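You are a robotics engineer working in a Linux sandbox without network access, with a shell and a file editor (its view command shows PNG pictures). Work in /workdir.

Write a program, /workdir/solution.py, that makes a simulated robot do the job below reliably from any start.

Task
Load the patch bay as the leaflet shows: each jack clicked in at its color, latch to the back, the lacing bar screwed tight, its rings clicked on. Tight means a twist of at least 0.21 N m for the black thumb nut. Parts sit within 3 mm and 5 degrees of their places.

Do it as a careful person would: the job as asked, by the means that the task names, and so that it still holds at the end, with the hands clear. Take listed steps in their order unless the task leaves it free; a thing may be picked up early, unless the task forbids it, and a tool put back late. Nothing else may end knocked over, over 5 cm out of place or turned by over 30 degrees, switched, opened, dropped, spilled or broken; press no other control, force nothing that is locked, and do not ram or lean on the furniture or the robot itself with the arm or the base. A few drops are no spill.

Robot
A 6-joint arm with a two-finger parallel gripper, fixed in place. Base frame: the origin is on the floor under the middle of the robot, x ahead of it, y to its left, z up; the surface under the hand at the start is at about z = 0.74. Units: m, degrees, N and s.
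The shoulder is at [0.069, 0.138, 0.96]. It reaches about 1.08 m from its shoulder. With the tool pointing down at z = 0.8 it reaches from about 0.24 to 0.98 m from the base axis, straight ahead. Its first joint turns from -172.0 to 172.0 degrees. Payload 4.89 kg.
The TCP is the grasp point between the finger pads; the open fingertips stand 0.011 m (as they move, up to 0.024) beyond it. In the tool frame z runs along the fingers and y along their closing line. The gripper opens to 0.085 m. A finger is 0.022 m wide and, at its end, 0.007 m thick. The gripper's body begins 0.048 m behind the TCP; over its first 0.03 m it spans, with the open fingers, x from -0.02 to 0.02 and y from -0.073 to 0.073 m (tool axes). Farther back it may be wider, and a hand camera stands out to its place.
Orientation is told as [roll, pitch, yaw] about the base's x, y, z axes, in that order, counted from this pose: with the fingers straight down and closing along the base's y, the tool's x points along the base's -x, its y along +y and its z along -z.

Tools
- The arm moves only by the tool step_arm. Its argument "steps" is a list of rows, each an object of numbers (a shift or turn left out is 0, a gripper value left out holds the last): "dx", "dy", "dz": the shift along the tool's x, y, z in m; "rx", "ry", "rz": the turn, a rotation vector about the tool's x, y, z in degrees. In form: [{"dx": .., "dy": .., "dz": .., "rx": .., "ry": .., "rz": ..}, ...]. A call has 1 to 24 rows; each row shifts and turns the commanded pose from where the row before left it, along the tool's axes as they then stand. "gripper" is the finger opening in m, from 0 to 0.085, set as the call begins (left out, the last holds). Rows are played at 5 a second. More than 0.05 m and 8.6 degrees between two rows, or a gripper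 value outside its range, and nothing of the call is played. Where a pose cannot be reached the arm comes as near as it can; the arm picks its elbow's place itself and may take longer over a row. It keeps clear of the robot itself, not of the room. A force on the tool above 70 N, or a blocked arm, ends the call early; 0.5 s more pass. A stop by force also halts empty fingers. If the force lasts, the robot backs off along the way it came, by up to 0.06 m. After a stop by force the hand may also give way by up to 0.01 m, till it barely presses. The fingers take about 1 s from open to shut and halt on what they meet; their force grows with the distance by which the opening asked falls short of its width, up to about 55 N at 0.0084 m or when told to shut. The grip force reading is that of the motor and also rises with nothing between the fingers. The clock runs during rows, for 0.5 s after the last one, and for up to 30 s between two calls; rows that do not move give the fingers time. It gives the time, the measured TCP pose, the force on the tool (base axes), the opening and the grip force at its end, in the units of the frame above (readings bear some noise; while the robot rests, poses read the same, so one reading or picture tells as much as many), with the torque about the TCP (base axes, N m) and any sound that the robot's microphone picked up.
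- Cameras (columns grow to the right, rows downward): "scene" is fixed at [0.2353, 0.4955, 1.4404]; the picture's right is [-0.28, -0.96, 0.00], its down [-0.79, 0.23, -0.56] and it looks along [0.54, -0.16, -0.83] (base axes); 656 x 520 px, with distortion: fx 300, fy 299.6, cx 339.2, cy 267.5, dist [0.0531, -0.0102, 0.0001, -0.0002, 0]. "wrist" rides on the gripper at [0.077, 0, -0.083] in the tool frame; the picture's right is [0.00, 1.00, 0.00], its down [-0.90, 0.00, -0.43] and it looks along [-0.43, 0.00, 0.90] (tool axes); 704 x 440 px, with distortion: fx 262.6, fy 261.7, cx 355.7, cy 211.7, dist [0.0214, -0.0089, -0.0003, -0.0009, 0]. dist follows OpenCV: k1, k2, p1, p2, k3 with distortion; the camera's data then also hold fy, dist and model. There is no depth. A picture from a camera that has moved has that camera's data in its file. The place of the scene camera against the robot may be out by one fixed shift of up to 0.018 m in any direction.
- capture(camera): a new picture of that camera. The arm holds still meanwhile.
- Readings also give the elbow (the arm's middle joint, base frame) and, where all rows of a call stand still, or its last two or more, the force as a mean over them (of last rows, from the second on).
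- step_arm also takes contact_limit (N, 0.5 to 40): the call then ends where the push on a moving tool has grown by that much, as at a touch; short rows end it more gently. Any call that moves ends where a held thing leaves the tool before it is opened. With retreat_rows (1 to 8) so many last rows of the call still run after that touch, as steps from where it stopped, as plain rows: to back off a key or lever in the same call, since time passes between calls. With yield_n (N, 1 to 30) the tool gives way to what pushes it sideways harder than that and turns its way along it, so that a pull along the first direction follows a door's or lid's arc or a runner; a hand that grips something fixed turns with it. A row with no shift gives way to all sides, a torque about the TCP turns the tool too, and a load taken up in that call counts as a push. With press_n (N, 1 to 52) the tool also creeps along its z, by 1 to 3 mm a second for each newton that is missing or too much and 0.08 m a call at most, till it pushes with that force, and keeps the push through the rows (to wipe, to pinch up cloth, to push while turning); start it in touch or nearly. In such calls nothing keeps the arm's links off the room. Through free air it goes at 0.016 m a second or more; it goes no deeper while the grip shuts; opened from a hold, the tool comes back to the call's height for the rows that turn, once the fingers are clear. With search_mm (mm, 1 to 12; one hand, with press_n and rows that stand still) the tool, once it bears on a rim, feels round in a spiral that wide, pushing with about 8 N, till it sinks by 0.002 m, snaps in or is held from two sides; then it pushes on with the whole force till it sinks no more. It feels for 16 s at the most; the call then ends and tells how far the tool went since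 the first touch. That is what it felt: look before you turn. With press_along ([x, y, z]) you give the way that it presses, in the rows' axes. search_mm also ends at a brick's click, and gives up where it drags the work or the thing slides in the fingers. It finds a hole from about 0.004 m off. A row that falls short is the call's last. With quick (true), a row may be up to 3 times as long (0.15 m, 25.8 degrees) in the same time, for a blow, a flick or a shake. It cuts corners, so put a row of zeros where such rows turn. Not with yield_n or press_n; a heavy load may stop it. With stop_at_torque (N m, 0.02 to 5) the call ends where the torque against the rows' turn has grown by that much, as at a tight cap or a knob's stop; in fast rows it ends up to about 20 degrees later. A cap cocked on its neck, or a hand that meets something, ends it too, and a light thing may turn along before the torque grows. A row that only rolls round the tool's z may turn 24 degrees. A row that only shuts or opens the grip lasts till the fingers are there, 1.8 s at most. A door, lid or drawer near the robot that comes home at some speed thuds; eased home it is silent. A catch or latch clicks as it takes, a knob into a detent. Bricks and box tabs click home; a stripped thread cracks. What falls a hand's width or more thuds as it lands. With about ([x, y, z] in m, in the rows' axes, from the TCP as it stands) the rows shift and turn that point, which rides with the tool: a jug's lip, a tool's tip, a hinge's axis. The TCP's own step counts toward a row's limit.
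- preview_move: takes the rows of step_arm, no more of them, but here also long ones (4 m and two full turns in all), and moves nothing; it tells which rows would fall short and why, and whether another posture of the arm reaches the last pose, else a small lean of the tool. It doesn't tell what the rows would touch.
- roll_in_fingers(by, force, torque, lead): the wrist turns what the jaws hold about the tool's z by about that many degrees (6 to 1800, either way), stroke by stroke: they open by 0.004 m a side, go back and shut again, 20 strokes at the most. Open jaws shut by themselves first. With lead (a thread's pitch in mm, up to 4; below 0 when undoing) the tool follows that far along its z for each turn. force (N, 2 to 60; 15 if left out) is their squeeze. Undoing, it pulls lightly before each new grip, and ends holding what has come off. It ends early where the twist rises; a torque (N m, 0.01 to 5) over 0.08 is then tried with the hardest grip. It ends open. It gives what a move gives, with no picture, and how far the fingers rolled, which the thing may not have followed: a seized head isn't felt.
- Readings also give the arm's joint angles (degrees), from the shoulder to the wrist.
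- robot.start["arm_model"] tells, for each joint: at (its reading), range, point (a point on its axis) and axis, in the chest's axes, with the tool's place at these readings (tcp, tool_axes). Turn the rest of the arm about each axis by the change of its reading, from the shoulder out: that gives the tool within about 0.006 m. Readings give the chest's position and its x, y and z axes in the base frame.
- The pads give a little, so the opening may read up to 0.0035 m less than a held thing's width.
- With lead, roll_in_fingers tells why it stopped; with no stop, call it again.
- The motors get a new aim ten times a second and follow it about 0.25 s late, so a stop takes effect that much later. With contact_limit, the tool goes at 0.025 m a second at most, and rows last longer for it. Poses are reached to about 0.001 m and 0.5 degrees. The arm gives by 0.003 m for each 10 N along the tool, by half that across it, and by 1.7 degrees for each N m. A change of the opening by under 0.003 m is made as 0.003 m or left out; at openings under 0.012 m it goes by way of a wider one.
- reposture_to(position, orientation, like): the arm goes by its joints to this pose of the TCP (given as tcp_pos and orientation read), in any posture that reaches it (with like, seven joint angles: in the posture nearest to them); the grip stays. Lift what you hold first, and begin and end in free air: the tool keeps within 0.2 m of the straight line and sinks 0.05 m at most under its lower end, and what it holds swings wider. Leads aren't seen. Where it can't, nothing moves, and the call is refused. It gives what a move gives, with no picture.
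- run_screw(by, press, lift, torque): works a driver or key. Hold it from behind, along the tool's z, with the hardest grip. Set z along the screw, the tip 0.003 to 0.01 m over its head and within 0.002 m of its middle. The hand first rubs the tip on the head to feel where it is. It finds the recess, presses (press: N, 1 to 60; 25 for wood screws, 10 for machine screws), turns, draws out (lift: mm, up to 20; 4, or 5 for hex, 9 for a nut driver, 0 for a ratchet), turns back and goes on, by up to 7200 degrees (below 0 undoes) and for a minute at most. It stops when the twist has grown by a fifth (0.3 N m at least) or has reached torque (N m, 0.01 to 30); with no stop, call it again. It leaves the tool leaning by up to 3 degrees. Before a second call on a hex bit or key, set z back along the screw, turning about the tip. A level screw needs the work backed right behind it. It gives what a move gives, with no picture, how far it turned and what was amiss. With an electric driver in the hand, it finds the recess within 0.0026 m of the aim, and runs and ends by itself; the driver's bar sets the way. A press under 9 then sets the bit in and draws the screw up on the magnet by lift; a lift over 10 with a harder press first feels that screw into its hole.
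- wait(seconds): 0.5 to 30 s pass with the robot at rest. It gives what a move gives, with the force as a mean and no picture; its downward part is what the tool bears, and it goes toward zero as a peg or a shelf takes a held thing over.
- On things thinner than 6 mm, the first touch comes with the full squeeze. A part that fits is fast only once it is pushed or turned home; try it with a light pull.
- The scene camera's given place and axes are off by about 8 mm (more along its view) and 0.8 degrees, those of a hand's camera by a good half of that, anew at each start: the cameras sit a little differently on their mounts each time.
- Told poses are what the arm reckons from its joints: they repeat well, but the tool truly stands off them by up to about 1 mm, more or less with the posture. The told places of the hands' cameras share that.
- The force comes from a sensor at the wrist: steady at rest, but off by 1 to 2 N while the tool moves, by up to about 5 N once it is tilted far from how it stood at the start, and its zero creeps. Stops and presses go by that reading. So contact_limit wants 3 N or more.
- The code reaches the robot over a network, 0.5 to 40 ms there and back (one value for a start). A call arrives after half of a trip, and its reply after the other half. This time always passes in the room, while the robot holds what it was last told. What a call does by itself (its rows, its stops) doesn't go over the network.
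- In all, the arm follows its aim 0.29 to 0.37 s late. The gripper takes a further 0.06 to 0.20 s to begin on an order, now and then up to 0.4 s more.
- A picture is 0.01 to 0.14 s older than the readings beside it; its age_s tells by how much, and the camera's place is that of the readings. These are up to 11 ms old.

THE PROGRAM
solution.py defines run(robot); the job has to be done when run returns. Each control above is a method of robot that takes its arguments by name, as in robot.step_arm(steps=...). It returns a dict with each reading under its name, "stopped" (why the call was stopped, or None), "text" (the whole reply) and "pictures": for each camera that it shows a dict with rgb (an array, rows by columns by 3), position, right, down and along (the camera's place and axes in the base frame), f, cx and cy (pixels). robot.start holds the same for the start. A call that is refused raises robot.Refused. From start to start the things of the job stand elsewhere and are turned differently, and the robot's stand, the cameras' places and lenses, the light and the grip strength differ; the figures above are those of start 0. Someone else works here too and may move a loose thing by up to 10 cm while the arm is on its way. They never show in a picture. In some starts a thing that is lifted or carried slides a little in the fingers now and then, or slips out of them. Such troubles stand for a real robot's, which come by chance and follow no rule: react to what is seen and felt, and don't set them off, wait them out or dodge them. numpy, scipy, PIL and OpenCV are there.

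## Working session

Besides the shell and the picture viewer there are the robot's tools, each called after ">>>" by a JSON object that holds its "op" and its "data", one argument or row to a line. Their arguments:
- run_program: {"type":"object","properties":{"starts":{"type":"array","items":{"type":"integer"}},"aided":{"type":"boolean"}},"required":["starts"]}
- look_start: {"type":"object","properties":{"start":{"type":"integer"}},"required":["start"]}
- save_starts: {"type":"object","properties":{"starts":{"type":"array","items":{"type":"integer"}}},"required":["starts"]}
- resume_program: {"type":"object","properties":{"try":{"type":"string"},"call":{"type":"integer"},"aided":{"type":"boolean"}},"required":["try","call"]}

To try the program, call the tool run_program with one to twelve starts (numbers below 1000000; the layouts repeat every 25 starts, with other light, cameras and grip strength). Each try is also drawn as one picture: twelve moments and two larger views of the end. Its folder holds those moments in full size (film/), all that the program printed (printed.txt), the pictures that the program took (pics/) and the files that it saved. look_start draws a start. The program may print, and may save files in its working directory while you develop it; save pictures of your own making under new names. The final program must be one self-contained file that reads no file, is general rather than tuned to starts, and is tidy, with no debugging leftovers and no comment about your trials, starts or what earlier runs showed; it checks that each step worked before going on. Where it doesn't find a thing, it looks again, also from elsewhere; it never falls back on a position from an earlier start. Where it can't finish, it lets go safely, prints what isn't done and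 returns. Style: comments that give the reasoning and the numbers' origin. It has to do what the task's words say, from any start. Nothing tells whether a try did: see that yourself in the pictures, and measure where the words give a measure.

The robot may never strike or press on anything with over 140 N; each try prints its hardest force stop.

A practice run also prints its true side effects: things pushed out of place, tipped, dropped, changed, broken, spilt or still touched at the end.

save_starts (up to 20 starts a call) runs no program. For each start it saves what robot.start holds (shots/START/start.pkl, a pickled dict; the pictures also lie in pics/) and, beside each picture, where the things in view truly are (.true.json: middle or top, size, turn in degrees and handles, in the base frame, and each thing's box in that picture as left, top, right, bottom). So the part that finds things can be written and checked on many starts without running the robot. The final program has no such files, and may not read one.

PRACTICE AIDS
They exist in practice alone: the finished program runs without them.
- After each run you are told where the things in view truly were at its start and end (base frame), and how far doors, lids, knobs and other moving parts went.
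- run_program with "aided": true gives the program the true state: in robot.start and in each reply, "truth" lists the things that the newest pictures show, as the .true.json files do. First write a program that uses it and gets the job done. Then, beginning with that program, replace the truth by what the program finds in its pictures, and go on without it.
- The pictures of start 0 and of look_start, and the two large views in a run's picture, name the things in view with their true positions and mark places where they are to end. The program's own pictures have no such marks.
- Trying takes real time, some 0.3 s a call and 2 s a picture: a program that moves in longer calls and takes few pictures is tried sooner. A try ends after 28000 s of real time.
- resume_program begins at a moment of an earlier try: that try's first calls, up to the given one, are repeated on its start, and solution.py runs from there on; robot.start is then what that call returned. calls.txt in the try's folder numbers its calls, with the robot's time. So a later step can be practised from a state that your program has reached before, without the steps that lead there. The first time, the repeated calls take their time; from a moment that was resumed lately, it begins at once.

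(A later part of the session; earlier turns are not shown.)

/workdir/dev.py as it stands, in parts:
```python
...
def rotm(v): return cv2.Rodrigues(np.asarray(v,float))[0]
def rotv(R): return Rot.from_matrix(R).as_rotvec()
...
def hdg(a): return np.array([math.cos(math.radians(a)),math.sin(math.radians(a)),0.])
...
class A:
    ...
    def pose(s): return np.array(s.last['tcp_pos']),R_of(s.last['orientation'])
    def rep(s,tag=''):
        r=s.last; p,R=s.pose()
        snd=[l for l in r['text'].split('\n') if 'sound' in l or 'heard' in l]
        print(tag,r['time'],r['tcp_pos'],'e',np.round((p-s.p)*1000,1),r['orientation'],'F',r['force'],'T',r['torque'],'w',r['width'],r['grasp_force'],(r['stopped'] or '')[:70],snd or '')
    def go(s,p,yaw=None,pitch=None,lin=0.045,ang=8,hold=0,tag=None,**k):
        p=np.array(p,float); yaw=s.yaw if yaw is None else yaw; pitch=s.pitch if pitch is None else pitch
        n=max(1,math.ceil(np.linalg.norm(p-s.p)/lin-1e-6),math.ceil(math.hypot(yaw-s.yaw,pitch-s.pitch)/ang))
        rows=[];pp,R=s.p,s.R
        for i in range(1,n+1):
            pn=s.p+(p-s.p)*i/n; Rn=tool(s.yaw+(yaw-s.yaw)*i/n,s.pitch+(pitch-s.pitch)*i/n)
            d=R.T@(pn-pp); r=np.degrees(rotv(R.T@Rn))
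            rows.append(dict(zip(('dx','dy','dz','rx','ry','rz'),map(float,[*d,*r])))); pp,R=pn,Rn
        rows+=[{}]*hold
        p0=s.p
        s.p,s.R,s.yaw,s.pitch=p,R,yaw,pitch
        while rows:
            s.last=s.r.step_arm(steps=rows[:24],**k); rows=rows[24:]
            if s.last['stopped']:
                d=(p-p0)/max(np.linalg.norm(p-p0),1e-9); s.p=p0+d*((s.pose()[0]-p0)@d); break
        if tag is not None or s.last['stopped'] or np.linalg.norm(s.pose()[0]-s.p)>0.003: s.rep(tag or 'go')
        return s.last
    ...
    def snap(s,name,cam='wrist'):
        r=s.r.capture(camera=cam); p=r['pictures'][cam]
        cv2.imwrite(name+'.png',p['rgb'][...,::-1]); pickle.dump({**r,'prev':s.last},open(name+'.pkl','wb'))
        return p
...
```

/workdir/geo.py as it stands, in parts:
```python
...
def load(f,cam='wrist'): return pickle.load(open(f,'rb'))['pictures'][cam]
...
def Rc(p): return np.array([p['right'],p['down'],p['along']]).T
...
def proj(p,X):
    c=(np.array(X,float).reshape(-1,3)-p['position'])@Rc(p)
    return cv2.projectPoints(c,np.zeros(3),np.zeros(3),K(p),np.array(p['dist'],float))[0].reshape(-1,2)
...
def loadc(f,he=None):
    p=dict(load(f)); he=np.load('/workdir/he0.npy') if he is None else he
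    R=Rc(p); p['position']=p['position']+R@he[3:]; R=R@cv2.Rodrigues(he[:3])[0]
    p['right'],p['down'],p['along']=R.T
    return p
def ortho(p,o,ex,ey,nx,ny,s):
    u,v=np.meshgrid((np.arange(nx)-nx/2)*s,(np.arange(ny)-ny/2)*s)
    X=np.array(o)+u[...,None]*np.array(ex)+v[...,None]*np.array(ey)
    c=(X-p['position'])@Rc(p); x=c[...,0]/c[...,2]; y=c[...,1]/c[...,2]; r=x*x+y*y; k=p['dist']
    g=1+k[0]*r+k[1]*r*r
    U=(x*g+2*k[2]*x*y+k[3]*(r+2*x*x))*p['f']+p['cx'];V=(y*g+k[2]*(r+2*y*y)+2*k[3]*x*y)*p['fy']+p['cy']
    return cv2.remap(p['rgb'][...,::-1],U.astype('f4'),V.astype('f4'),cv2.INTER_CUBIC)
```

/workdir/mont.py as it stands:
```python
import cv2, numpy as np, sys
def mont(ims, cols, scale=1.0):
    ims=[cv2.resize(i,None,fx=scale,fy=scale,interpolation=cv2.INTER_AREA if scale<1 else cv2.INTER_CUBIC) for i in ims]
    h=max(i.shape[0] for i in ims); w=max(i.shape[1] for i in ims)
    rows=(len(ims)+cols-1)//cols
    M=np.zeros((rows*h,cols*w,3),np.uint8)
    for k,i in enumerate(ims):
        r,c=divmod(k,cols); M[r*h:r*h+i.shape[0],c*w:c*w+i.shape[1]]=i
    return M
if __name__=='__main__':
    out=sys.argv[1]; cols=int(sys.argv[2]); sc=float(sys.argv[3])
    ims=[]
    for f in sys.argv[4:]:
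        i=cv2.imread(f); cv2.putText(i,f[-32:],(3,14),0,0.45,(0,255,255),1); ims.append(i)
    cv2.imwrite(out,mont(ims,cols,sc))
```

View /workdir/v/a.png

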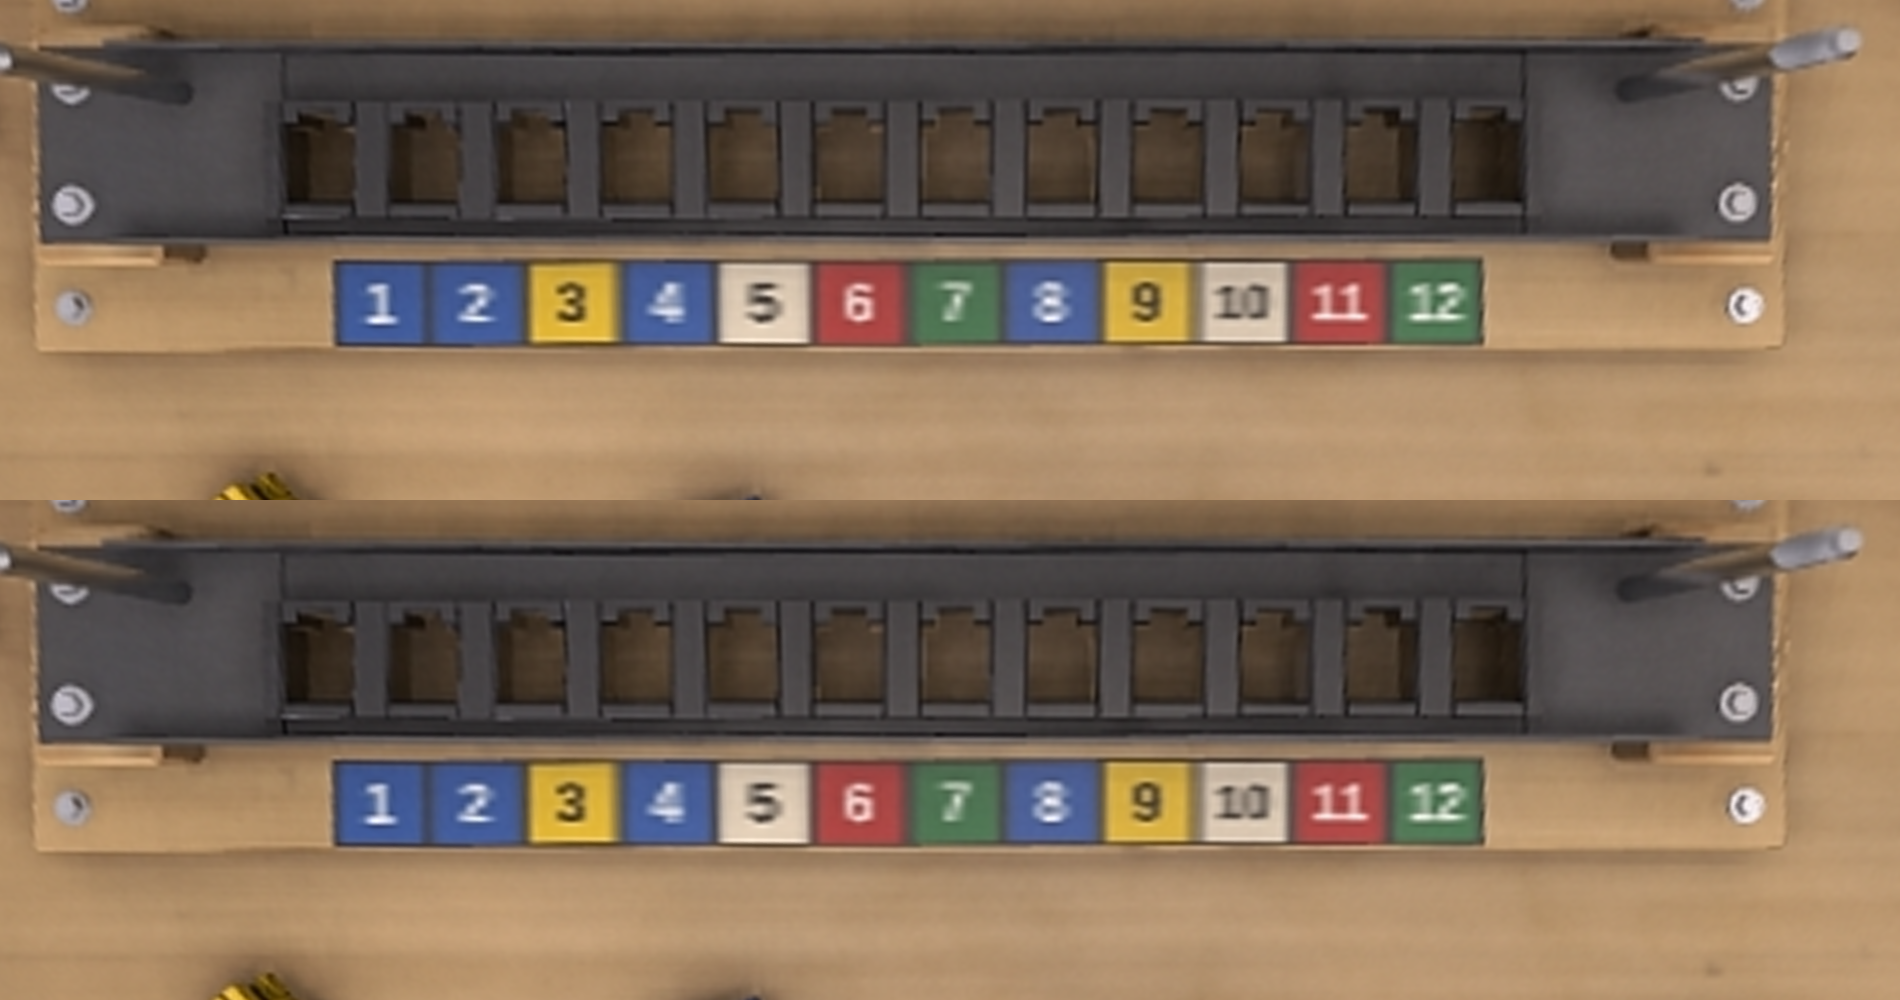

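```bash
cd /workdir; python3 - <<'E'
s=open('dev.py').read()
s=s.replace("""        if tag is not None or""","""        if not s.last['stopped'] and not k.get('press_n') and np.linalg.norm(s.last['force'])<5:
            pm,Rm=s.pose(); e=rotv(Rm@s.R.T)
            s.R=rotm(e*(1 if np.linalg.norm(e)>0.01 else 0.25))@s.R
            if np.linalg.norm(pm-s.p)>0.003: s.rep('off')
            s.p=s.p+(pm-s.p)*(1 if np.linalg.norm(pm-s.p)>0.0013 else 0.25)
        if tag is not None or""")
open('dev.py','w').write(s)
E
python3 - <<'E'
import pickle,json,numpy as np
# layouts in polar coordinates
for s in range(20):
    t=json.load(open(f'/workdir/shots/{s}/pics/000_scene.true.json'))['things']
    c=np.array([x['centre'] for x in t]); r=np.hypot(c[:,0]-0.06,c[:,1]); az=np.degrees(np.arctan2(c[:,1],c[:,0]-0.06))
    j=np.array([x['centre'] for x in t if x['name']!='lacing bar']); D=np.linalg.norm(j[:,None,:2]-j[None,:,:2],axis=2)+np.eye(len(j))
    print(s,'r %.2f %.2f az %.0f %.0f bar r %.2f az %.0f mind %.3f'%(r.min(),r.max(),az.min(),az.max(),r[0],az[0],D.min()))
E
cat > solution.py <<'E'
import sys; sys.path.insert(0,'/workdir')
from dev import *
def run(robot):
    a=A(robot)
    a.go([a.p[0],a.p[1],1.12],0,0)
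    azs=[-10,20,50,80]
    if a.p[1]>0.35: azs=azs[::-1]
    for az in azs:
        a.go(np.array([0.06,0,1.12])+0.56*hdg(az),az,0,hold=1); a.snap(f'V{az}')
E
```

```text
0 r 0.41 0.93 az -6 64 bar r 0.84 az 35 mind 0.054
1 r 0.46 0.80 az -2 56 bar r 0.78 az 33 mind 0.054
2 r 0.42 0.98 az 51 101 bar r 0.80 az 72 mind 0.044
3 r 0.39 1.00 az -9 55 bar r 0.77 az 27 mind 0.057
4 r 0.48 0.98 az -7 54 bar r 0.76 az 15 mind 0.055
5 r 0.48 0.79 az 40 97 bar r 0.79 az 64 mind 0.050
6 r 0.44 0.95 az 33 104 bar r 0.85 az 69 mind 0.064
7 r 0.44 0.98 az 36 92 bar r 0.86 az 66 mind 0.059
8 r 0.52 1.05 az 7 57 bar r 0.88 az 21 mind 0.044
9 r 0.44 0.86 az 36 97 bar r 0.76 az 67 mind 0.059
10 r 0.51 1.00 az 1 50 bar r 0.88 az 20 mind 0.061
11 r 0.54 0.95 az 2 55 bar r 0.91 az 29 mind 0.050
12 r 0.52 0.86 az 33 97 bar r 0.84 az 66 mind 0.049
13 r 0.50 0.93 az 33 94 bar r 0.80 az 64 mind 0.049
14 r 0.46 0.95 az 34 87 bar r 0.86 az 66 mind 0.069
15 r 0.53 0.99 az -1 50 bar r 0.89 az 23 mind 0.053
16 r 0.40 0.86 az 9 57 bar r 0.78 az 26 mind 0.035
17 r 0.39 0.81 az -4 62 bar r 0.80 az 29 mind 0.052
18 r 0.36 0.73 az -1 71 bar r 0.73 az 38 mind 0.054
19 r 0.44 0.94 az -9 52 bar r 0.75 az 19 mind 0.054
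```

>>> {"op": "run_program", "data": {
  "starts": [1,2,5,6,8,11]
}}

```text
start 1: the program ran to its end; ended at 11 s after 9 calls; force stops 0; side effects: none; picture: runs/007_start1/film.png
truly, at the start (base frame, m): lacing bar middle [0.716, 0.426, 0.748], turned -52.0 degrees; bar spacer middle [0.529, 0.621, 0.761], turned -165.0 degrees; bar spacer middle [0.634, 0.11, 0.761], turned -120.0 degrees; blue network jack middle [0.613, 0.185, 0.748], turned -169.0 degrees; blue network jack middle [0.399, 0.47, 0.748], turned -173.0 degrees; yellow network jack middle [0.435, 0.305, 0.748], turned -44.0 degrees; blue network jack middle [0.478, 0.381, 0.748], turned 161.0 degrees; cream coax coupler middle [0.663, 0.012, 0.748], turned -81.0 degrees; red network jack middle [0.626, 0.052, 0.748], turned 31.0 degrees; green network jack middle [0.558, 0.223, 0.748], turned -177.0 degrees; blue network jack middle [0.362, 0.37, 0.748], turned 72.0 degrees; yellow network jack middle [0.479, 0.501, 0.748], turned -108.0 degrees; cream coax coupler middle [0.449, 0.572, 0.748], turned -149.0 degrees; red network jack middle [0.855, -0.033, 0.748], turned 147.0 degrees; green network jack middle [0.695, 0.106, 0.748], turned -12.0 degrees; black thumb nut middle [0.482, 0.188, 0.749], turned -139.0 degrees
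truly, at the end (base frame, m): lacing bar middle [0.716, 0.426, 0.748], turned -52.0 degrees; bar spacer middle [0.529, 0.621, 0.761], turned -165.0 degrees; bar spacer middle [0.634, 0.11, 0.761], turned -120.0 degrees; blue network jack middle [0.613, 0.185, 0.748], turned -169.0 degrees; blue network jack middle [0.399, 0.47, 0.748], turned -173.0 degrees; yellow network jack middle [0.435, 0.305, 0.748], turned -44.0 degrees; blue network jack middle [0.478, 0.381, 0.748], turned 161.0 degrees; cream coax coupler middle [0.663, 0.012, 0.748], turned -81.0 degrees; red network jack middle [0.626, 0.052, 0.748], turned 31.0 degrees; green network jack middle [0.558, 0.223, 0.748], turned -177.0 degrees; blue network jack middle [0.362, 0.37, 0.748], turned 72.0 degrees; yellow network jack middle [0.479, 0.501, 0.748], turned -108.0 degrees; cream coax coupler middle [0.449, 0.572, 0.748], turned -149.0 degrees; red network jack middle [0.855, -0.033, 0.748], turned 147.0 degrees; green network jack middle [0.695, 0.106, 0.748], turned -12.0 degrees; black thumb nut middle [0.482, 0.188, 0.749], turned -139.0 degrees

start 2: the program ran to its end; ended at 11 s after 9 calls; force stops 0; side effects: none; picture: runs/007_start2/film.png
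truly, at the start (base frame, m): lacing bar middle [0.309, 0.764, 0.748], turned 139.0 degrees; bar spacer middle [0.137, 0.972, 0.761], turned -158.0 degrees; bar spacer middle [0.388, 0.449, 0.761], turned -171.0 degrees; blue network jack middle [0.126, 0.488, 0.748], turned -138.0 degrees; blue network jack middle [-0.005, 0.77, 0.748], turned 166.0 degrees; yellow network jack middle [-0.065, 0.694, 0.748], turned -120.0 degrees; blue network jack middle [0.155, 0.586, 0.748], turned 57.0 degrees; cream coax coupler middle [0.302, 0.338, 0.748], turned 89.0 degrees; red network jack middle [0.333, 0.404, 0.757], turned -46.0 degrees; green network jack middle [0.227, 0.466, 0.748], turned -50.0 degrees; blue network jack middle [-0.087, 0.745, 0.757], turned -57.0 degrees; yellow network jack middle [0.108, 0.627, 0.748], turned 14.0 degrees; cream coax coupler middle [0.095, 0.522, 0.748], turned -151.0 degrees; red network jack middle [0.376, 0.395, 0.748], turned -141.0 degrees; green network jack middle [0.174, 0.434, 0.748], turned 114.0 degrees; black thumb nut middle [-0.068, 0.802, 0.749], turned -58.0 degrees
truly, at the end (base frame, m): lacing bar middle [0.309, 0.764, 0.748], turned 139.0 degrees; bar spacer middle [0.137, 0.972, 0.761], turned -158.0 degrees; bar spacer middle [0.388, 0.449, 0.761], turned -171.0 degrees; blue network jack middle [0.126, 0.488, 0.748], turned -138.0 degrees; blue network jack middle [-0.005, 0.77, 0.748], turned 166.0 degrees; blue network jack middle [0.155, 0.586, 0.748], turned 57.0 degrees; cream coax coupler middle [0.302, 0.338, 0.748], turned 89.0 degrees; red network jack middle [0.333, 0.404, 0.757], turned -46.0 degrees; green network jack middle [0.227, 0.466, 0.748], turned -50.0 degrees; yellow network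 jack middle [0.108, 0.627, 0.748], turned 14.0 degrees; cream coax coupler middle [0.095, 0.522, 0.748], turned -151.0 degrees; red network jack middle [0.376, 0.395, 0.748], turned -141.0 degrees; green network jack middle [0.174, 0.434, 0.748], turned 114.0 degrees; black thumb nut middle [0.445, 0.501, 0.749], turned 21.0 degrees; cable ring middle [0.082, 0.914, 0.752], turned 175.0 degrees; cable ring middle [0.495, 0.537, 0.752], turned -152.0 degrees

start 5: the program ran to its end; ended at 12 s after 9 calls; force stops 0; side effects: none; picture: runs/007_start5/film.png
truly, at the start (base frame, m): lacing bar middle [0.402, 0.713, 0.748], turned -44.0 degrees; bar spacer middle [0.275, 0.505, 0.761], turned 159.0 degrees; bar spacer middle [0.587, 0.478, 0.761], turned -42.0 degrees; blue network jack middle [0.33, 0.479, 0.748], turned -55.0 degrees; blue network jack middle [0.17, 0.684, 0.748], turned 51.0 degrees; yellow network jack middle [0.107, 0.626, 0.748], turned -16.0 degrees; blue network jack middle [0.231, 0.606, 0.748], turned -134.0 degrees; cream coax coupler middle [0.157, 0.53, 0.748], turned -128.0 degrees; red network jack middle [0.531, 0.398, 0.748], turned 139.0 degrees; green network jack middle [0.381, 0.498, 0.748], turned -23.0 degrees; blue network jack middle [0.051, 0.663, 0.748], turned 15.0 degrees; yellow network jack middle [0.126, 0.711, 0.748], turned 21.0 degrees; cream coax coupler middle [0.273, 0.579, 0.748], turned -93.0 degrees; red network jack middle [0.434, 0.358, 0.748], turned -75.0 degrees; green network jack middle [0.257, 0.439, 0.748], turned -30.0 degrees; black thumb nut middle [-0.025, 0.746, 0.749], turned 153.0 degrees
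truly, at the end (base frame, m): lacing bar middle [0.402, 0.713, 0.748], turned -44.0 degrees; bar spacer middle [0.275, 0.505, 0.761], turned 159.0 degrees; bar spacer middle [0.587, 0.478, 0.761], turned -42.0 degrees; blue network jack middle [0.33, 0.479, 0.748], turned -55.0 degrees; blue network jack middle [0.17, 0.684, 0.748], turned 51.0 degrees; yellow network jack middle [0.107, 0.626, 0.748], turned -16.0 degrees; blue network jack middle [0.231, 0.606, 0.748], turned -134.0 degrees; cream coax coupler middle [0.157, 0.53, 0.748], turned -128.0 degrees; red network jack middle [0.531, 0.398, 0.748], turned 139.0 degrees; green network jack middle [0.381, 0.498, 0.748], turned -23.0 degrees; blue network jack middle [0.051, 0.663, 0.748], turned 15.0 degrees; yellow network jack middle [0.126, 0.711, 0.748], turned 21.0 degrees; cream coax coupler middle [0.273, 0.579, 0.748], turned -93.0 degrees; red network jack middle [0.434, 0.358, 0.748], turned -75.0 degrees; green network jack middle [0.257, 0.439, 0.748], turned -30.0 degrees; black thumb nut middle [-0.025, 0.746, 0.749], turned 153.0 degrees

start 6: the program ran to its end; ended at 11 s after 9 calls; force stops 0; side effects: none; picture: runs/007_start6/film.png
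truly, at the start (base frame, m): lacing bar middle [0.367, 0.795, 0.748], turned -58.0 degrees; bar spacer middle [0.172, 0.919, 0.761], turned -33.0 degrees; bar spacer middle [0.548, 0.315, 0.761], turned -24.0 degrees; blue network jack middle [0.093, 0.567, 0.748], turned -23.0 degrees; blue network jack middle [0.04, 0.852, 0.748], turned -98.0 degrees; yellow network jack middle [0.12, 0.703, 0.748], turned 132.0 degrees; blue network jack middle [0.055, 0.723, 0.748], turned -156.0 degrees; cream coax coupler middle [0.182, 0.537, 0.748], turned -39.0 degrees; red network jack middle [0.191, 0.474, 0.748], turned -124.0 degrees; green network jack middle [0.23, 0.604, 0.748], turned -101.0 degrees; blue network jack middle [0.004, 0.671, 0.757], turned -28.0 degrees; yellow network jack middle [0.1, 0.773, 0.757], turned -62.0 degrees; cream coax coupler middle [-0.008, 0.946, 0.748], turned -98.0 degrees; red network jack middle [0.338, 0.338, 0.748], turned 108.0 degrees; green network jack middle [0.458, 0.487, 0.748], turned 143.0 degrees; black thumb nut middle [-0.163, 0.901, 0.749], turned -66.0 degrees
truly, at the end (base frame, m): lacing bar middle [0.367, 0.795, 0.748], turned -58.0 degrees; bar spacer middle [0.172, 0.919, 0.761], turned -33.0 degrees; bar spacer middle [0.548, 0.315, 0.761], turned -24.0 degrees; blue network jack middle [0.093, 0.567, 0.748], turned -23.0 degrees; blue network jack middle [0.04, 0.852, 0.748], turned -98.0 degrees; yellow network jack middle [0.12, 0.703, 0.748], turned 132.0 degrees; blue network jack middle [0.055, 0.723, 0.748], turned -156.0 degrees; cream coax coupler middle [0.182, 0.537, 0.748], turned -39.0 degrees; red network jack middle [0.191, 0.474, 0.748], turned -124.0 degrees; green network jack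 middle [0.23, 0.604, 0.748], turned -101.0 degrees; blue network jack middle [0.004, 0.671, 0.757], turned -28.0 degrees; yellow network jack middle [0.1, 0.773, 0.757], turned -62.0 degrees; cream coax coupler middle [-0.008, 0.946, 0.748], turned -98.0 degrees; red network jack middle [0.338, 0.338, 0.748], turned 108.0 degrees; green network jack middle [0.458, 0.487, 0.748], turned 143.0 degrees; black thumb nut middle [-0.163, 0.901, 0.749], turned -66.0 degrees

start 8: the program ran to its end; ended at 9 s after 9 calls; force stops 0; side effects: none; picture: runs/007_start8/film.png
truly, at the start (base frame, m): lacing bar middle [0.875, 0.319, 0.748], turned -88.0 degrees; bar spacer middle [0.9, 0.63, 0.761], turned -165.0 degrees; bar spacer middle [0.641, 0.366, 0.761], turned 76.0 degrees; blue network jack middle [0.598, 0.376, 0.748], turned -71.0 degrees; blue network jack middle [0.535, 0.572, 0.748], turned -31.0 degrees; yellow network jack middle [0.536, 0.47, 0.748], turned 15.0 degrees; blue network jack middle [0.65, 0.432, 0.748], turned 155.0 degrees; cream coax coupler middle [0.509, 0.346, 0.748], turned -14.0 degrees; red network jack middle [0.527, 0.234, 0.748], turned -163.0 degrees; green network jack middle [0.595, 0.292, 0.748], turned 128.0 degrees; blue network jack middle [0.549, 0.766, 0.748], turned 13.0 degrees; yellow network jack middle [0.634, 0.51, 0.748], turned -92.0 degrees; cream coax coupler middle [0.595, 0.187, 0.748], turned -12.0 degrees; red network jack middle [0.652, 0.077, 0.748], turned 36.0 degrees; green network jack middle [0.661, 0.299, 0.748], turned -114.0 degrees; black thumb nut middle [0.857, 0.645, 0.749], turned -92.0 degrees
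truly, at the end (base frame, m): lacing bar middle [0.875, 0.319, 0.748], turned -88.0 degrees; bar spacer middle [0.9, 0.63, 0.761], turned -165.0 degrees; bar spacer middle [0.641, 0.366, 0.761], turned 76.0 degrees; blue network jack middle [0.598, 0.376, 0.748], turned -71.0 degrees; blue network jack middle [0.535, 0.572, 0.748], turned -31.0 degrees; yellow network jack middle [0.536, 0.47, 0.748], turned 15.0 degrees; blue network jack middle [0.65, 0.432, 0.748], turned 155.0 degrees; cream coax coupler middle [0.509, 0.346, 0.748], turned -14.0 degrees; red network jack middle [0.527, 0.234, 0.748], turned -163.0 degrees; green network jack middle [0.595, 0.292, 0.748], turned 128.0 degrees; blue network jack middle [0.549, 0.766, 0.748], turned 13.0 degrees; yellow network jack middle [0.634, 0.51, 0.748], turned -92.0 degrees; cream coax coupler middle [0.595, 0.187, 0.748], turned -12.0 degrees; red network jack middle [0.652, 0.077, 0.748], turned 36.0 degrees; green network jack middle [0.661, 0.299, 0.748], turned -114.0 degrees; black thumb nut middle [0.857, 0.645, 0.749], turned -92.0 degrees

start 11: the program ran to its end; ended at 11 s after 9 calls; force stops 0; side effects: none; picture: runs/007_start11/film.png
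truly, at the start (base frame, m): lacing bar middle [0.855, 0.442, 0.748], turned -83.0 degrees; bar spacer middle [0.675, 0.594, 0.761], turned -93.0 degrees; bar spacer middle [0.801, 0.058, 0.761], turned -122.0 degrees; blue network jack middle [0.647, 0.249, 0.748], turned 141.0 degrees; blue network jack middle [0.525, 0.606, 0.748], turned 96.0 degrees; yellow network jack middle [0.571, 0.526, 0.748], turned 122.0 degrees; blue network jack middle [0.545, 0.437, 0.748], turned -95.0 degrees; cream coax coupler middle [0.638, 0.018, 0.748], turned 28.0 degrees; red network jack middle [0.547, 0.229, 0.748], turned 0.0 degrees; green network jack middle [0.542, 0.279, 0.748], turned 92.0 degrees; blue network jack middle [0.642, 0.653, 0.748], turned 108.0 degrees; yellow network jack middle [0.648, 0.479, 0.748], turned 176.0 degrees; cream coax coupler middle [0.637, 0.307, 0.748], turned 110.0 degrees; red network jack middle [0.67, 0.081, 0.748], turned -121.0 degrees; green network jack middle [0.659, 0.189, 0.748], turned 68.0 degrees; black thumb nut middle [0.603, 0.779, 0.749], turned -115.0 degrees
truly, at the end (base frame, m): lacing bar middle [0.855, 0.442, 0.748], turned -83.0 degrees; bar spacer middle [0.675, 0.594, 0.761], turned -93.0 degrees; bar spacer middle [0.801, 0.058, 0.761], turned -122.0 degrees; blue network jack middle [0.647, 0.249, 0.748], turned 141.0 degrees; blue network jack middle [0.525, 0.606, 0.748], turned 96.0 degrees; yellow network jack middle [0.571, 0.526, 0.748], turned 122.0 degrees; blue network jack middle [0.545, 0.437, 0.748], turned -95.0 degrees; cream coax coupler middle [0.638, 0.018, 0.748], turned 28.0 degrees; red network jack middle [0.547, 0.229, 0.748], turned 0.0 degrees; green network jack middle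 [0.542, 0.279, 0.748], turned 92.0 degrees; blue network jack middle [0.642, 0.653, 0.748], turned 108.0 degrees; yellow network jack middle [0.648, 0.479, 0.748], turned 176.0 degrees; cream coax coupler middle [0.637, 0.307, 0.748], turned 110.0 degrees; red network jack middle [0.67, 0.081, 0.748], turned -121.0 degrees; green network jack middle [0.659, 0.189, 0.748], turned 68.0 degrees; black thumb nut middle [0.603, 0.779, 0.749], turned -115.0 degrees
```

```bash
cd /workdir; python3 - <<'E'
from geo import *
from mont import mont
import json,collections
c=collections.Counter()
for s in range(20):
    for x in json.load(open(f'/workdir/shots/{s}/pics/000_scene.true.json'))['things']: c[(x['name'].split()[-1],x['tilt'],x['centre'][2])]+=1
print(c)
ims=[]
for s,az in [(1,20),(2,80),(5,80),(6,80),(8,20),(11,20)]:
    p=load(f'runs/007_start{s}/V{az}.pkl'); print(s,p['f'],p['cx'],p['cy'],p['dist'])
    ims.append(cv2.rotate(p['rgb'][...,::-1],cv2.ROTATE_180))
cv2.imwrite('v/a.png',mont(ims,2,1.3))
E
```

```text
Counter({('jack', 90, 0.748): 190, ('spacer', 0, 0.761): 40, ('coupler', 90, 0.748): 40, ('nut', 0, 0.749): 21, ('bar', 0, 0.748): 20, ('jack', 0, 0.757): 9})
1 262.6 355.7 211.7 [ 0.0214 -0.0089 -0.0003 -0.0009  0.    ]
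2 262.6 355.7 211.7 [ 0.0214 -0.0089 -0.0003 -0.0009  0.    ]
5 262.6 355.7 211.7 [ 0.0214 -0.0089 -0.0003 -0.0009  0.    ]
6 262.6 355.7 211.7 [ 0.0214 -0.0089 -0.0003 -0.0009  0.    ]
8 262.6 355.7 211.7 [ 0.0214 -0.0089 -0.0003 -0.0009  0.    ]
11 262.6 355.7 211.7 [ 0.0214 -0.0089 -0.0003 -0.0009  0.    ]
```

View /workdir/v/a.png

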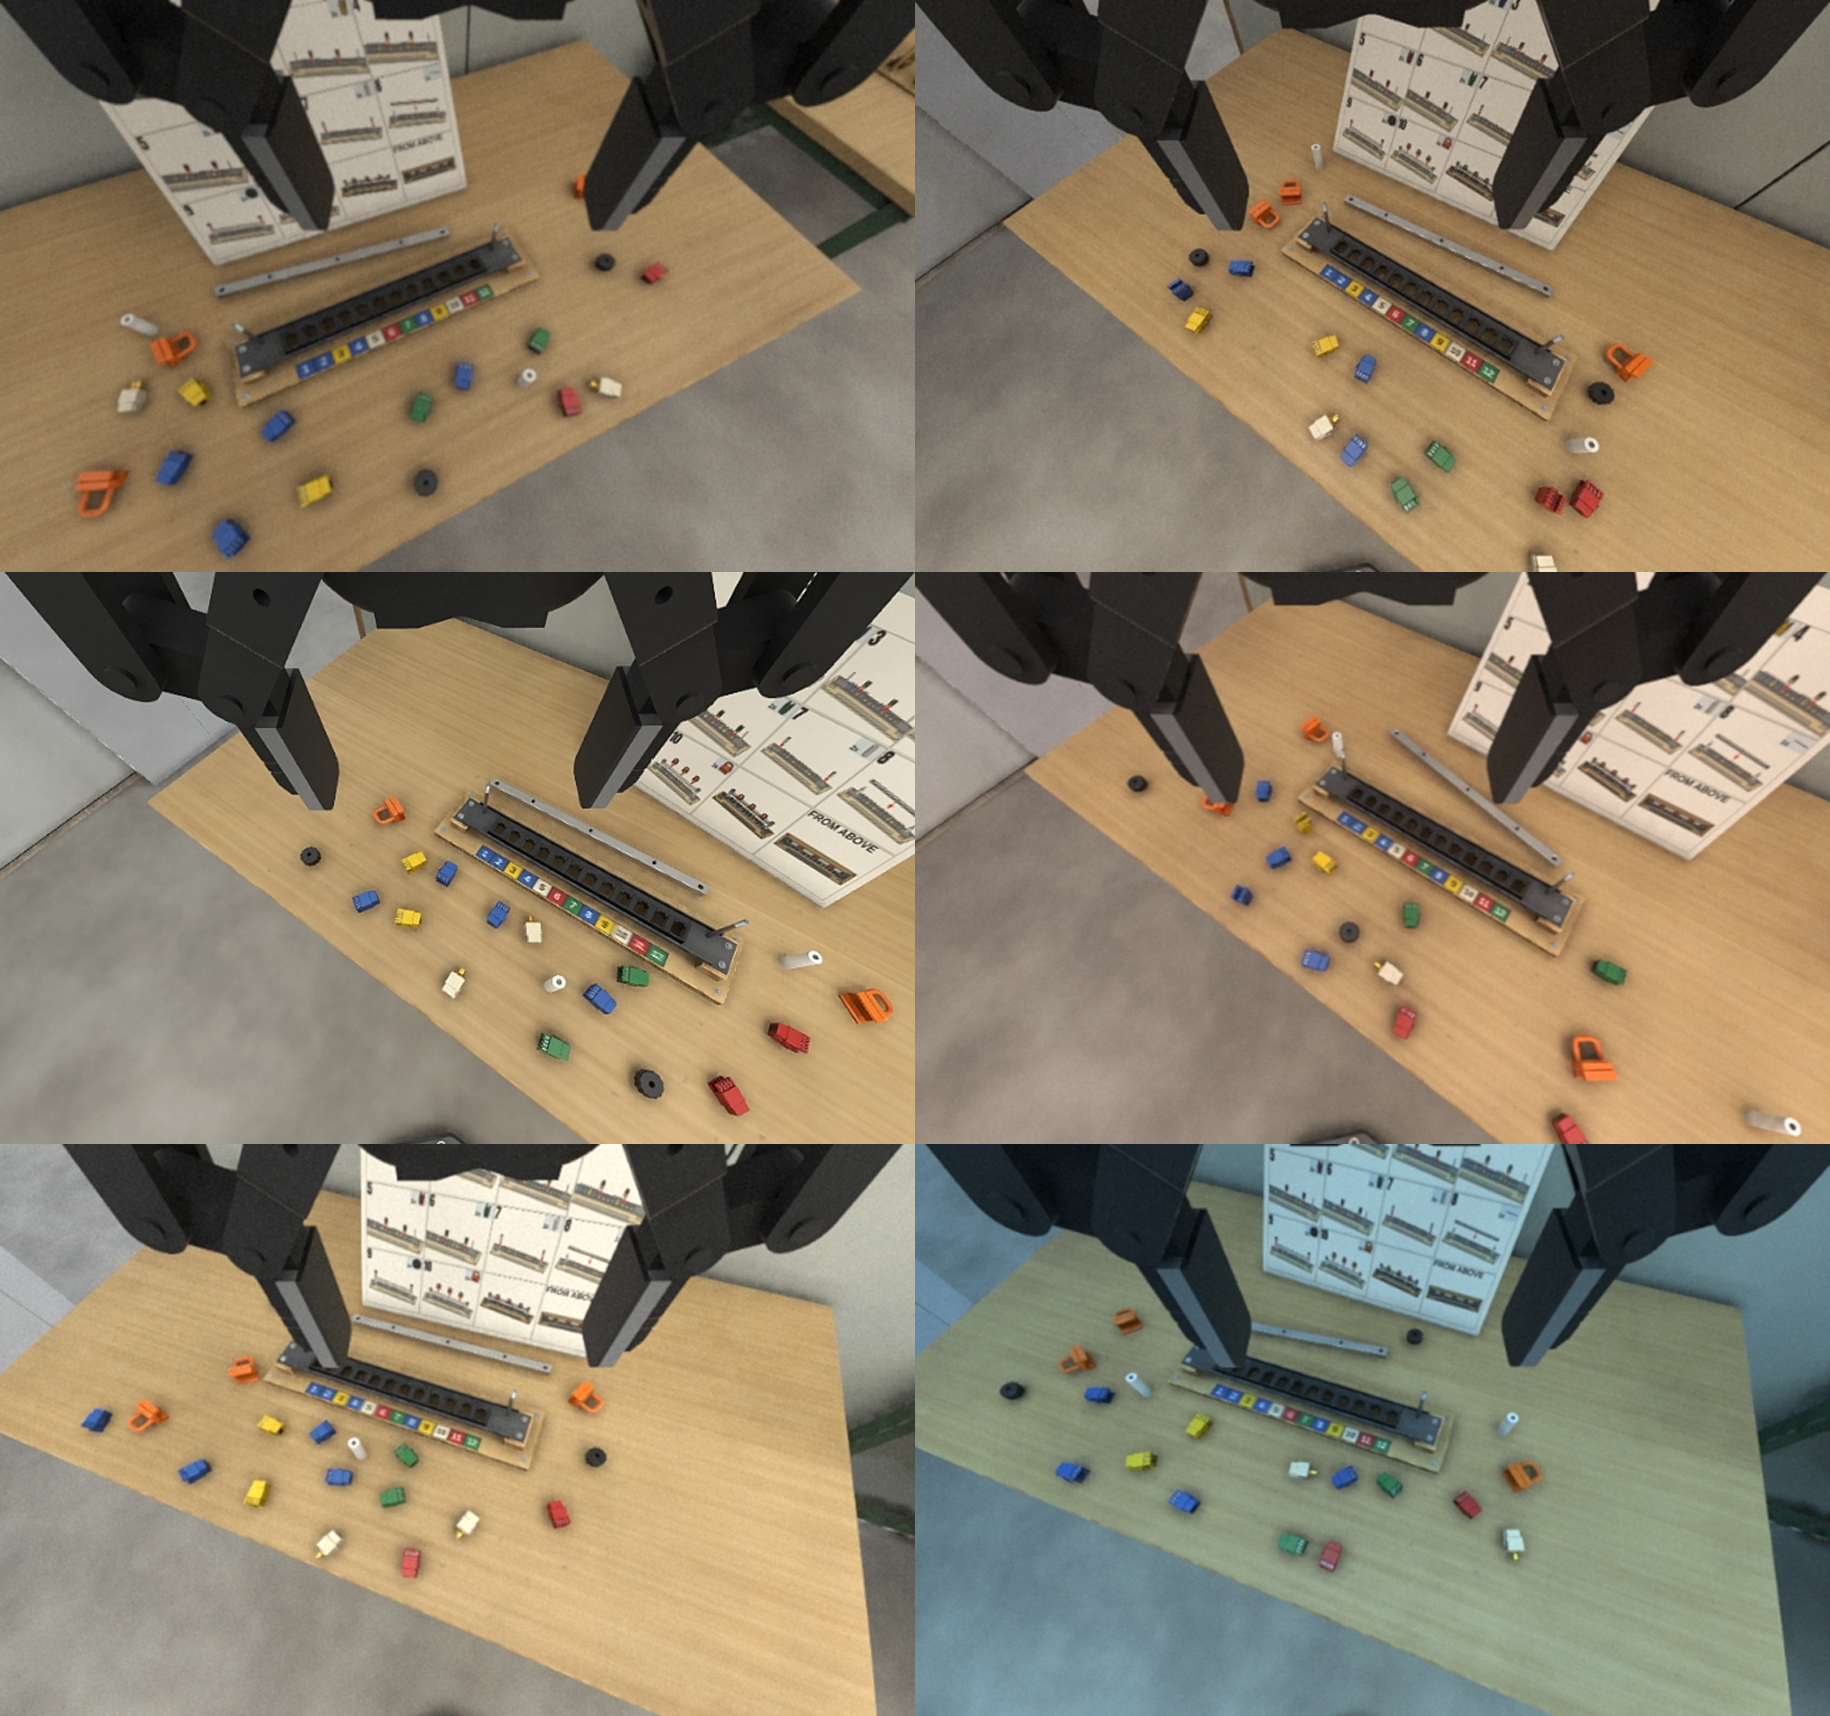

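```bash
cd /workdir; cat > cal0.py <<'E'
from geo import *
import sys
from scipy.optimize import least_squares
P=[load(f'runs/006_start0/P{k}.pkl') for k in range(19)]
def cor(p,he):
    p=dict(p); R=Rc(p); p['position']=p['position']+R@he[3:6]; R=R@cv2.Rodrigues(he[:3])[0]
    p['right'],p['down'],p['along']=R.T; return p
def frame(x):
    c,s=np.cos(x[3]),np.sin(x[3]); return x[:3],np.array([c,s,0]),np.array([-s,c,0])
x=np.r_[0.5853,0.3995,0.752,-np.pi/2,0,0,0,-0.0025,0.004,-0.003]
x[4:]=np.load('he0.npy')
res=0.0003
def strip(p,x):
    o,eu,ev=frame(x); return ortho(cor(p,x[4:10]),o,eu,-ev,1100,140,res).astype('f4')
ref=strip(P[0],x)
for it in range(4):
    obs=[]
    for i,p in enumerate(P):
        S=strip(p,x); o,eu,ev=frame(x)
        for k in range(12):
            u=(k-5.5)*0.024; c=int(round(550+u/res)); u=(c-550)*res
            T=ref[70-32:70+33,c-44:c+45]; W=S[70-52:70+53,c-64:c+65]
            m=cv2.matchTemplate(W,T,cv2.TM_CCOEFF_NORMED); _,mx,_,(a,b)=cv2.minMaxLoc(m)
            if mx<0.85 or not(0<a<40 and 0<b<40): continue
            da=(m[b,a-1]-m[b,a+1])/(2*(m[b,a-1]-2*mx+m[b,a+1])); db=(m[b-1,a]-m[b+1,a])/(2*(m[b-1,a]-2*mx+m[b+1,a]))
            X=o+eu*(u+(a+da-20)*res)-ev*(b+db-20)*res
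            uv=proj(cor(p,x[4:10]),X)[0]
            if 8<uv[0]<696 and 8<uv[1]<430: obs.append((i,u,*uv))
    obs=np.array(obs)
    def f(y,w=0.3):
        o,eu,ev=frame(y); r=[]
        for i,p in enumerate(P):
            m=obs[obs[:,0]==i]
            if len(m):
                d=y[11+6*i:17+6*i] if len(y)>11 else np.zeros(6)
                r.append((proj(cor(p,y[4:10]+d),o+m[:,1:2]*eu*y[10])-m[:,2:]).ravel())
        if len(y)>11: r.append((y[11:].reshape(-1,6)*np.r_[[0.2/np.radians(0.03)]*3,[0.2/0.0003]*3]).ravel())
        return np.concatenate(r)
    s=least_squares(f,np.r_[x[:10],1],loss='soft_l1',f_scale=0.5,x_scale=1e-3); x=s.x[:10]
    print(len(obs),np.round(x[:3],4),np.degrees(x[3:7]).round(3),(x[7:]*1000).round(2),s.x[10],'rms',np.sqrt(np.mean(s.fun**2)))
    ref=np.median([strip(P[k],x) for k in (0,1,2,3,4,6,7,12,13)],axis=0).astype('f4')
s=least_squares(f,np.r_[s.x,np.zeros(6*len(P))],x_scale=1e-3); y=s.x
print(np.round(y[:3],4),np.degrees(y[3:7]).round(3),(y[7:10]*1000).round(2),y[10],'rms',np.sqrt(np.mean(s.fun[:2*len(obs)]**2)))
d=y[11:].reshape(-1,6); print(np.degrees(d[:,:3]).std(0),d[:,3:].std(0)*1000)
np.save('he0.npy',y[4:10]); np.save('cal0.npy',y)
cv2.imwrite('v/a.png',cv2.resize(ref,None,fx=1.7,fy=1.7))
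E
python3 cal0.py
```

```text
155 [0.583  0.4002 0.7399] [-90.045  -0.417   0.285   0.459] [-2.26  5.46 -2.12] 1.0466022860659034 rms 1.7170688377856813
179 [0.5828 0.4002 0.7399] [-90.019  -0.423   0.269   0.435] [-2.24  5.7  -3.49] 1.008360644235502 rms 1.2227327307116342
184 [0.583  0.4001 0.7399] [-90.007  -0.399   0.23    0.422] [-2.06  5.79 -3.36] 1.001922643043305 rms 1.1794468067420587
186 [0.5831 0.4    0.74  ] [-90.001  -0.394   0.248   0.428] [-2.16  5.79 -3.24] 1.0016953153103254 rms 1.2303594046297939
[0.5832 0.4003 0.7397] [-90.021  -0.269   0.132   0.433] [-1.65  6.36 -3.15] 1.002354471933917 rms 1.1289936970241705
[0.02101039 0.05131489 0.04477547] [0.31435293 0.46707462 1.07510285][ WARN:0@4.239] global loadsave.cpp:1063 imwrite_ Unsupported depth image for selected encoder is fallbacked to CV_8U.
```

View /workdir/v/a.png

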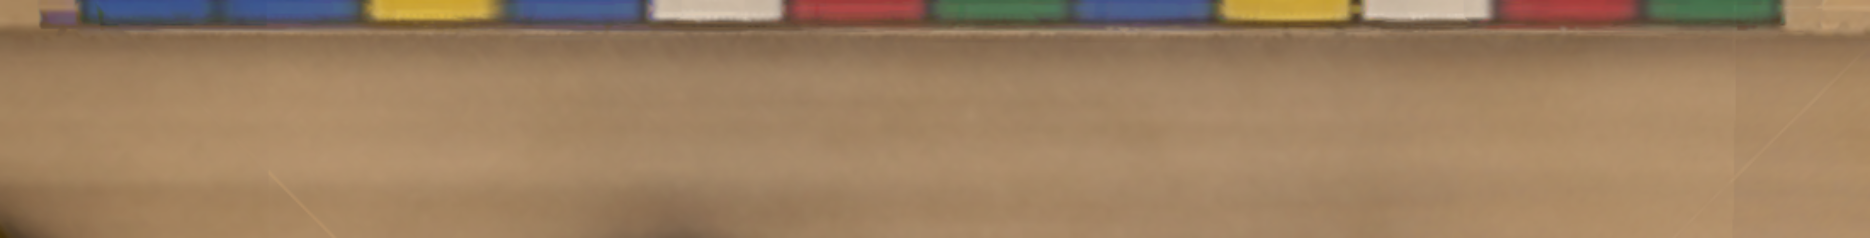

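```bash
cd /workdir; sed -i 's/x=np.r_\[0.5853,0.3995/x=np.r_[0.6118,0.4005/' cal0.py; python3 cal0.py 2>/dev/null
```

```text
192 [0.6118 0.4005 0.7519] [-89.935  -0.37    0.266   0.388] [-2.11  5.85 -2.8 ] 0.9982230318521917 rms 0.15069606008884312
193 [0.6118 0.4005 0.7519] [-89.927  -0.366   0.269   0.388] [-2.12  5.88 -2.83] 0.9996738664777646 rms 0.13745891483564104
193 [0.6118 0.4005 0.7519] [-89.919  -0.366   0.269   0.388] [-2.12  5.88 -2.83] 0.9996526805096658 rms 0.1378653815124676
193 [0.6118 0.4005 0.7519] [-89.912  -0.366   0.269   0.388] [-2.12  5.88 -2.83] 0.9996500269802054 rms 0.13797365222443583
[0.6118 0.4005 0.7519] [-89.91   -0.323   0.291   0.391] [-2.24  6.08 -2.82] 0.9995432874452925 rms 0.0641074594177034
[0.00480407 0.00704309 0.00539483] [0.08393403 0.06327264 0.12025511]
```

View /workdir/v/a.png

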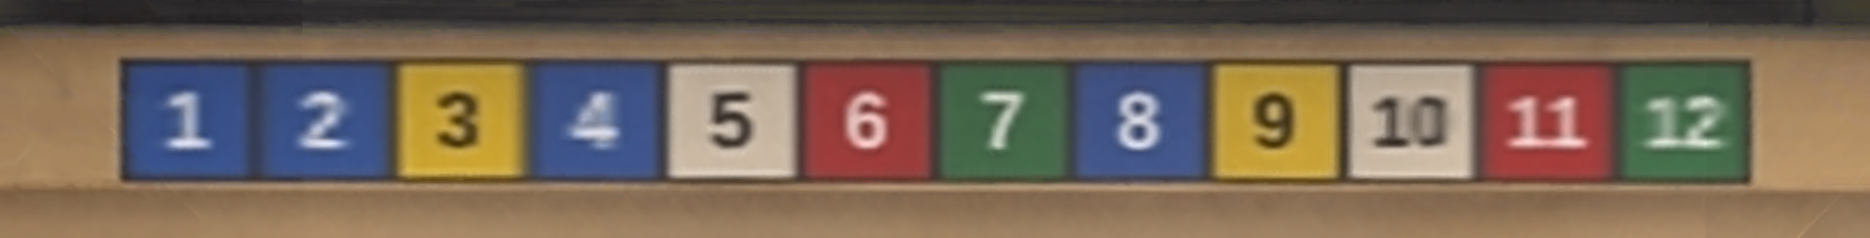

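```bash
cd /workdir; cat > meas.py <<'E'
from geo import *
from mont import mont
y=np.load('/workdir/cal0.npy'); 
O=np.array([0.6116,0.4003,0.74]); a=np.radians(-89.93); EU=np.array([np.cos(a),np.sin(a),0]); EV=np.array([-np.sin(a),np.cos(a),0]); EZ=np.array([0,0,1.])
def W(u,v,z): return O+(u*EU+v*EV+z*EZ)/1000
def L(X): return np.round(np.array([EU,EV,EZ])@(np.array(X)-O)*1000,2)
def grid(p,o,ex,ey,w,h,s,lab=(0,0),step=5,gain=1):
    im=ortho(p,o,ex,-np.array(ey),int(w/s),int(h/s),s/1000); im=np.clip(255*(im/255.)**(1/gain),0,255).astype('u1')
    H,Wd=im.shape[:2]
    for t in np.arange(np.ceil((lab[0]-w/2)/step)*step,lab[0]+w/2,step):
        x=int(round(Wd/2+(t-lab[0])/s)); cv2.line(im,(x,0),(x,8),(0,255,255)); cv2.line(im,(x,H-8),(x,H),(0,255,255)); cv2.putText(im,'%d'%t,(x-8,20),0,0.35,(0,255,255))
    for t in np.arange(np.ceil((lab[1]-h/2)/step)*step,lab[1]+h/2,step):
        yv=int(round(H/2-(t-lab[1])/s)); cv2.line(im,(0,yv),(8,yv),(0,255,255)); cv2.putText(im,'%d'%t,(10,yv+4),0,0.35,(0,255,255))
        for t2 in np.arange(np.ceil((lab[0]-w/2)/step)*step,lab[0]+w/2,step):
            x=int(round(Wd/2+(t2-lab[0])/s)); im[max(yv-1,0):yv+1,max(x-1,0):x+1]=(0,255,255)
    return im
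E
python3 - <<'E'
from meas import *
P=[loadc(f'runs/006_start0/P{k}.pkl') for k in range(19)]
def sweep(u,v,su,sv,zs,ks):
    out=[]
    for z in zs:
        A=[cv2.cvtColor(ortho(P[k],W(u,v,z),EU,-EV,int(su/.3),int(sv/.3),.0003),cv2.COLOR_BGR2GRAY).astype(float) for k in ks]
        A=[a-cv2.GaussianBlur(a,(0,0),4) for a in A]; A=np.array([a.ravel()/np.linalg.norm(a) for a in A])
        out.append(np.linalg.norm(A.mean(0)))
    i=np.argmax(out); return round(zs[i],4),round(out[i],3)
print('ports',sweep(0,33,100,26,np.arange(15,50,0.25),[0,1,2,3,4,6,7,12,13]))
print('bolt',sweep(192,23,14,14,np.arange(15,50,0.25),[0,1,4,18,14,9]))
# stud tips: picks from ortho at several heights
ims=[]
for sg,ks in((1,[1,4,18,14]),(-1,[2,3,17,8])):
  for k in ks: ims.append(grid(P[k],W(sg*170,46,110),EU,EV,48,40,0.1,(sg*170,46)))
A=mont(ims,4)
Q=[loadc(f'runs/004_start0/P{k}.pkl') for k in range(2)]
B=np.hstack([grid(q,W(0,36,34),EU,EV,96,60,0.1,(0,36),gain=1.7) for q in Q])
cv2.imwrite('v/a.png',np.vstack([A,B]))
print([L(q['position']) for q in Q])
E
```

```text
ports (np.float64(39.5), np.float64(0.769))
bolt (np.float64(32.5), np.float64(0.922))
[array([  3.07,   6.8 , 124.18]), array([ 22.14,  29.82, 124.59])]
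```

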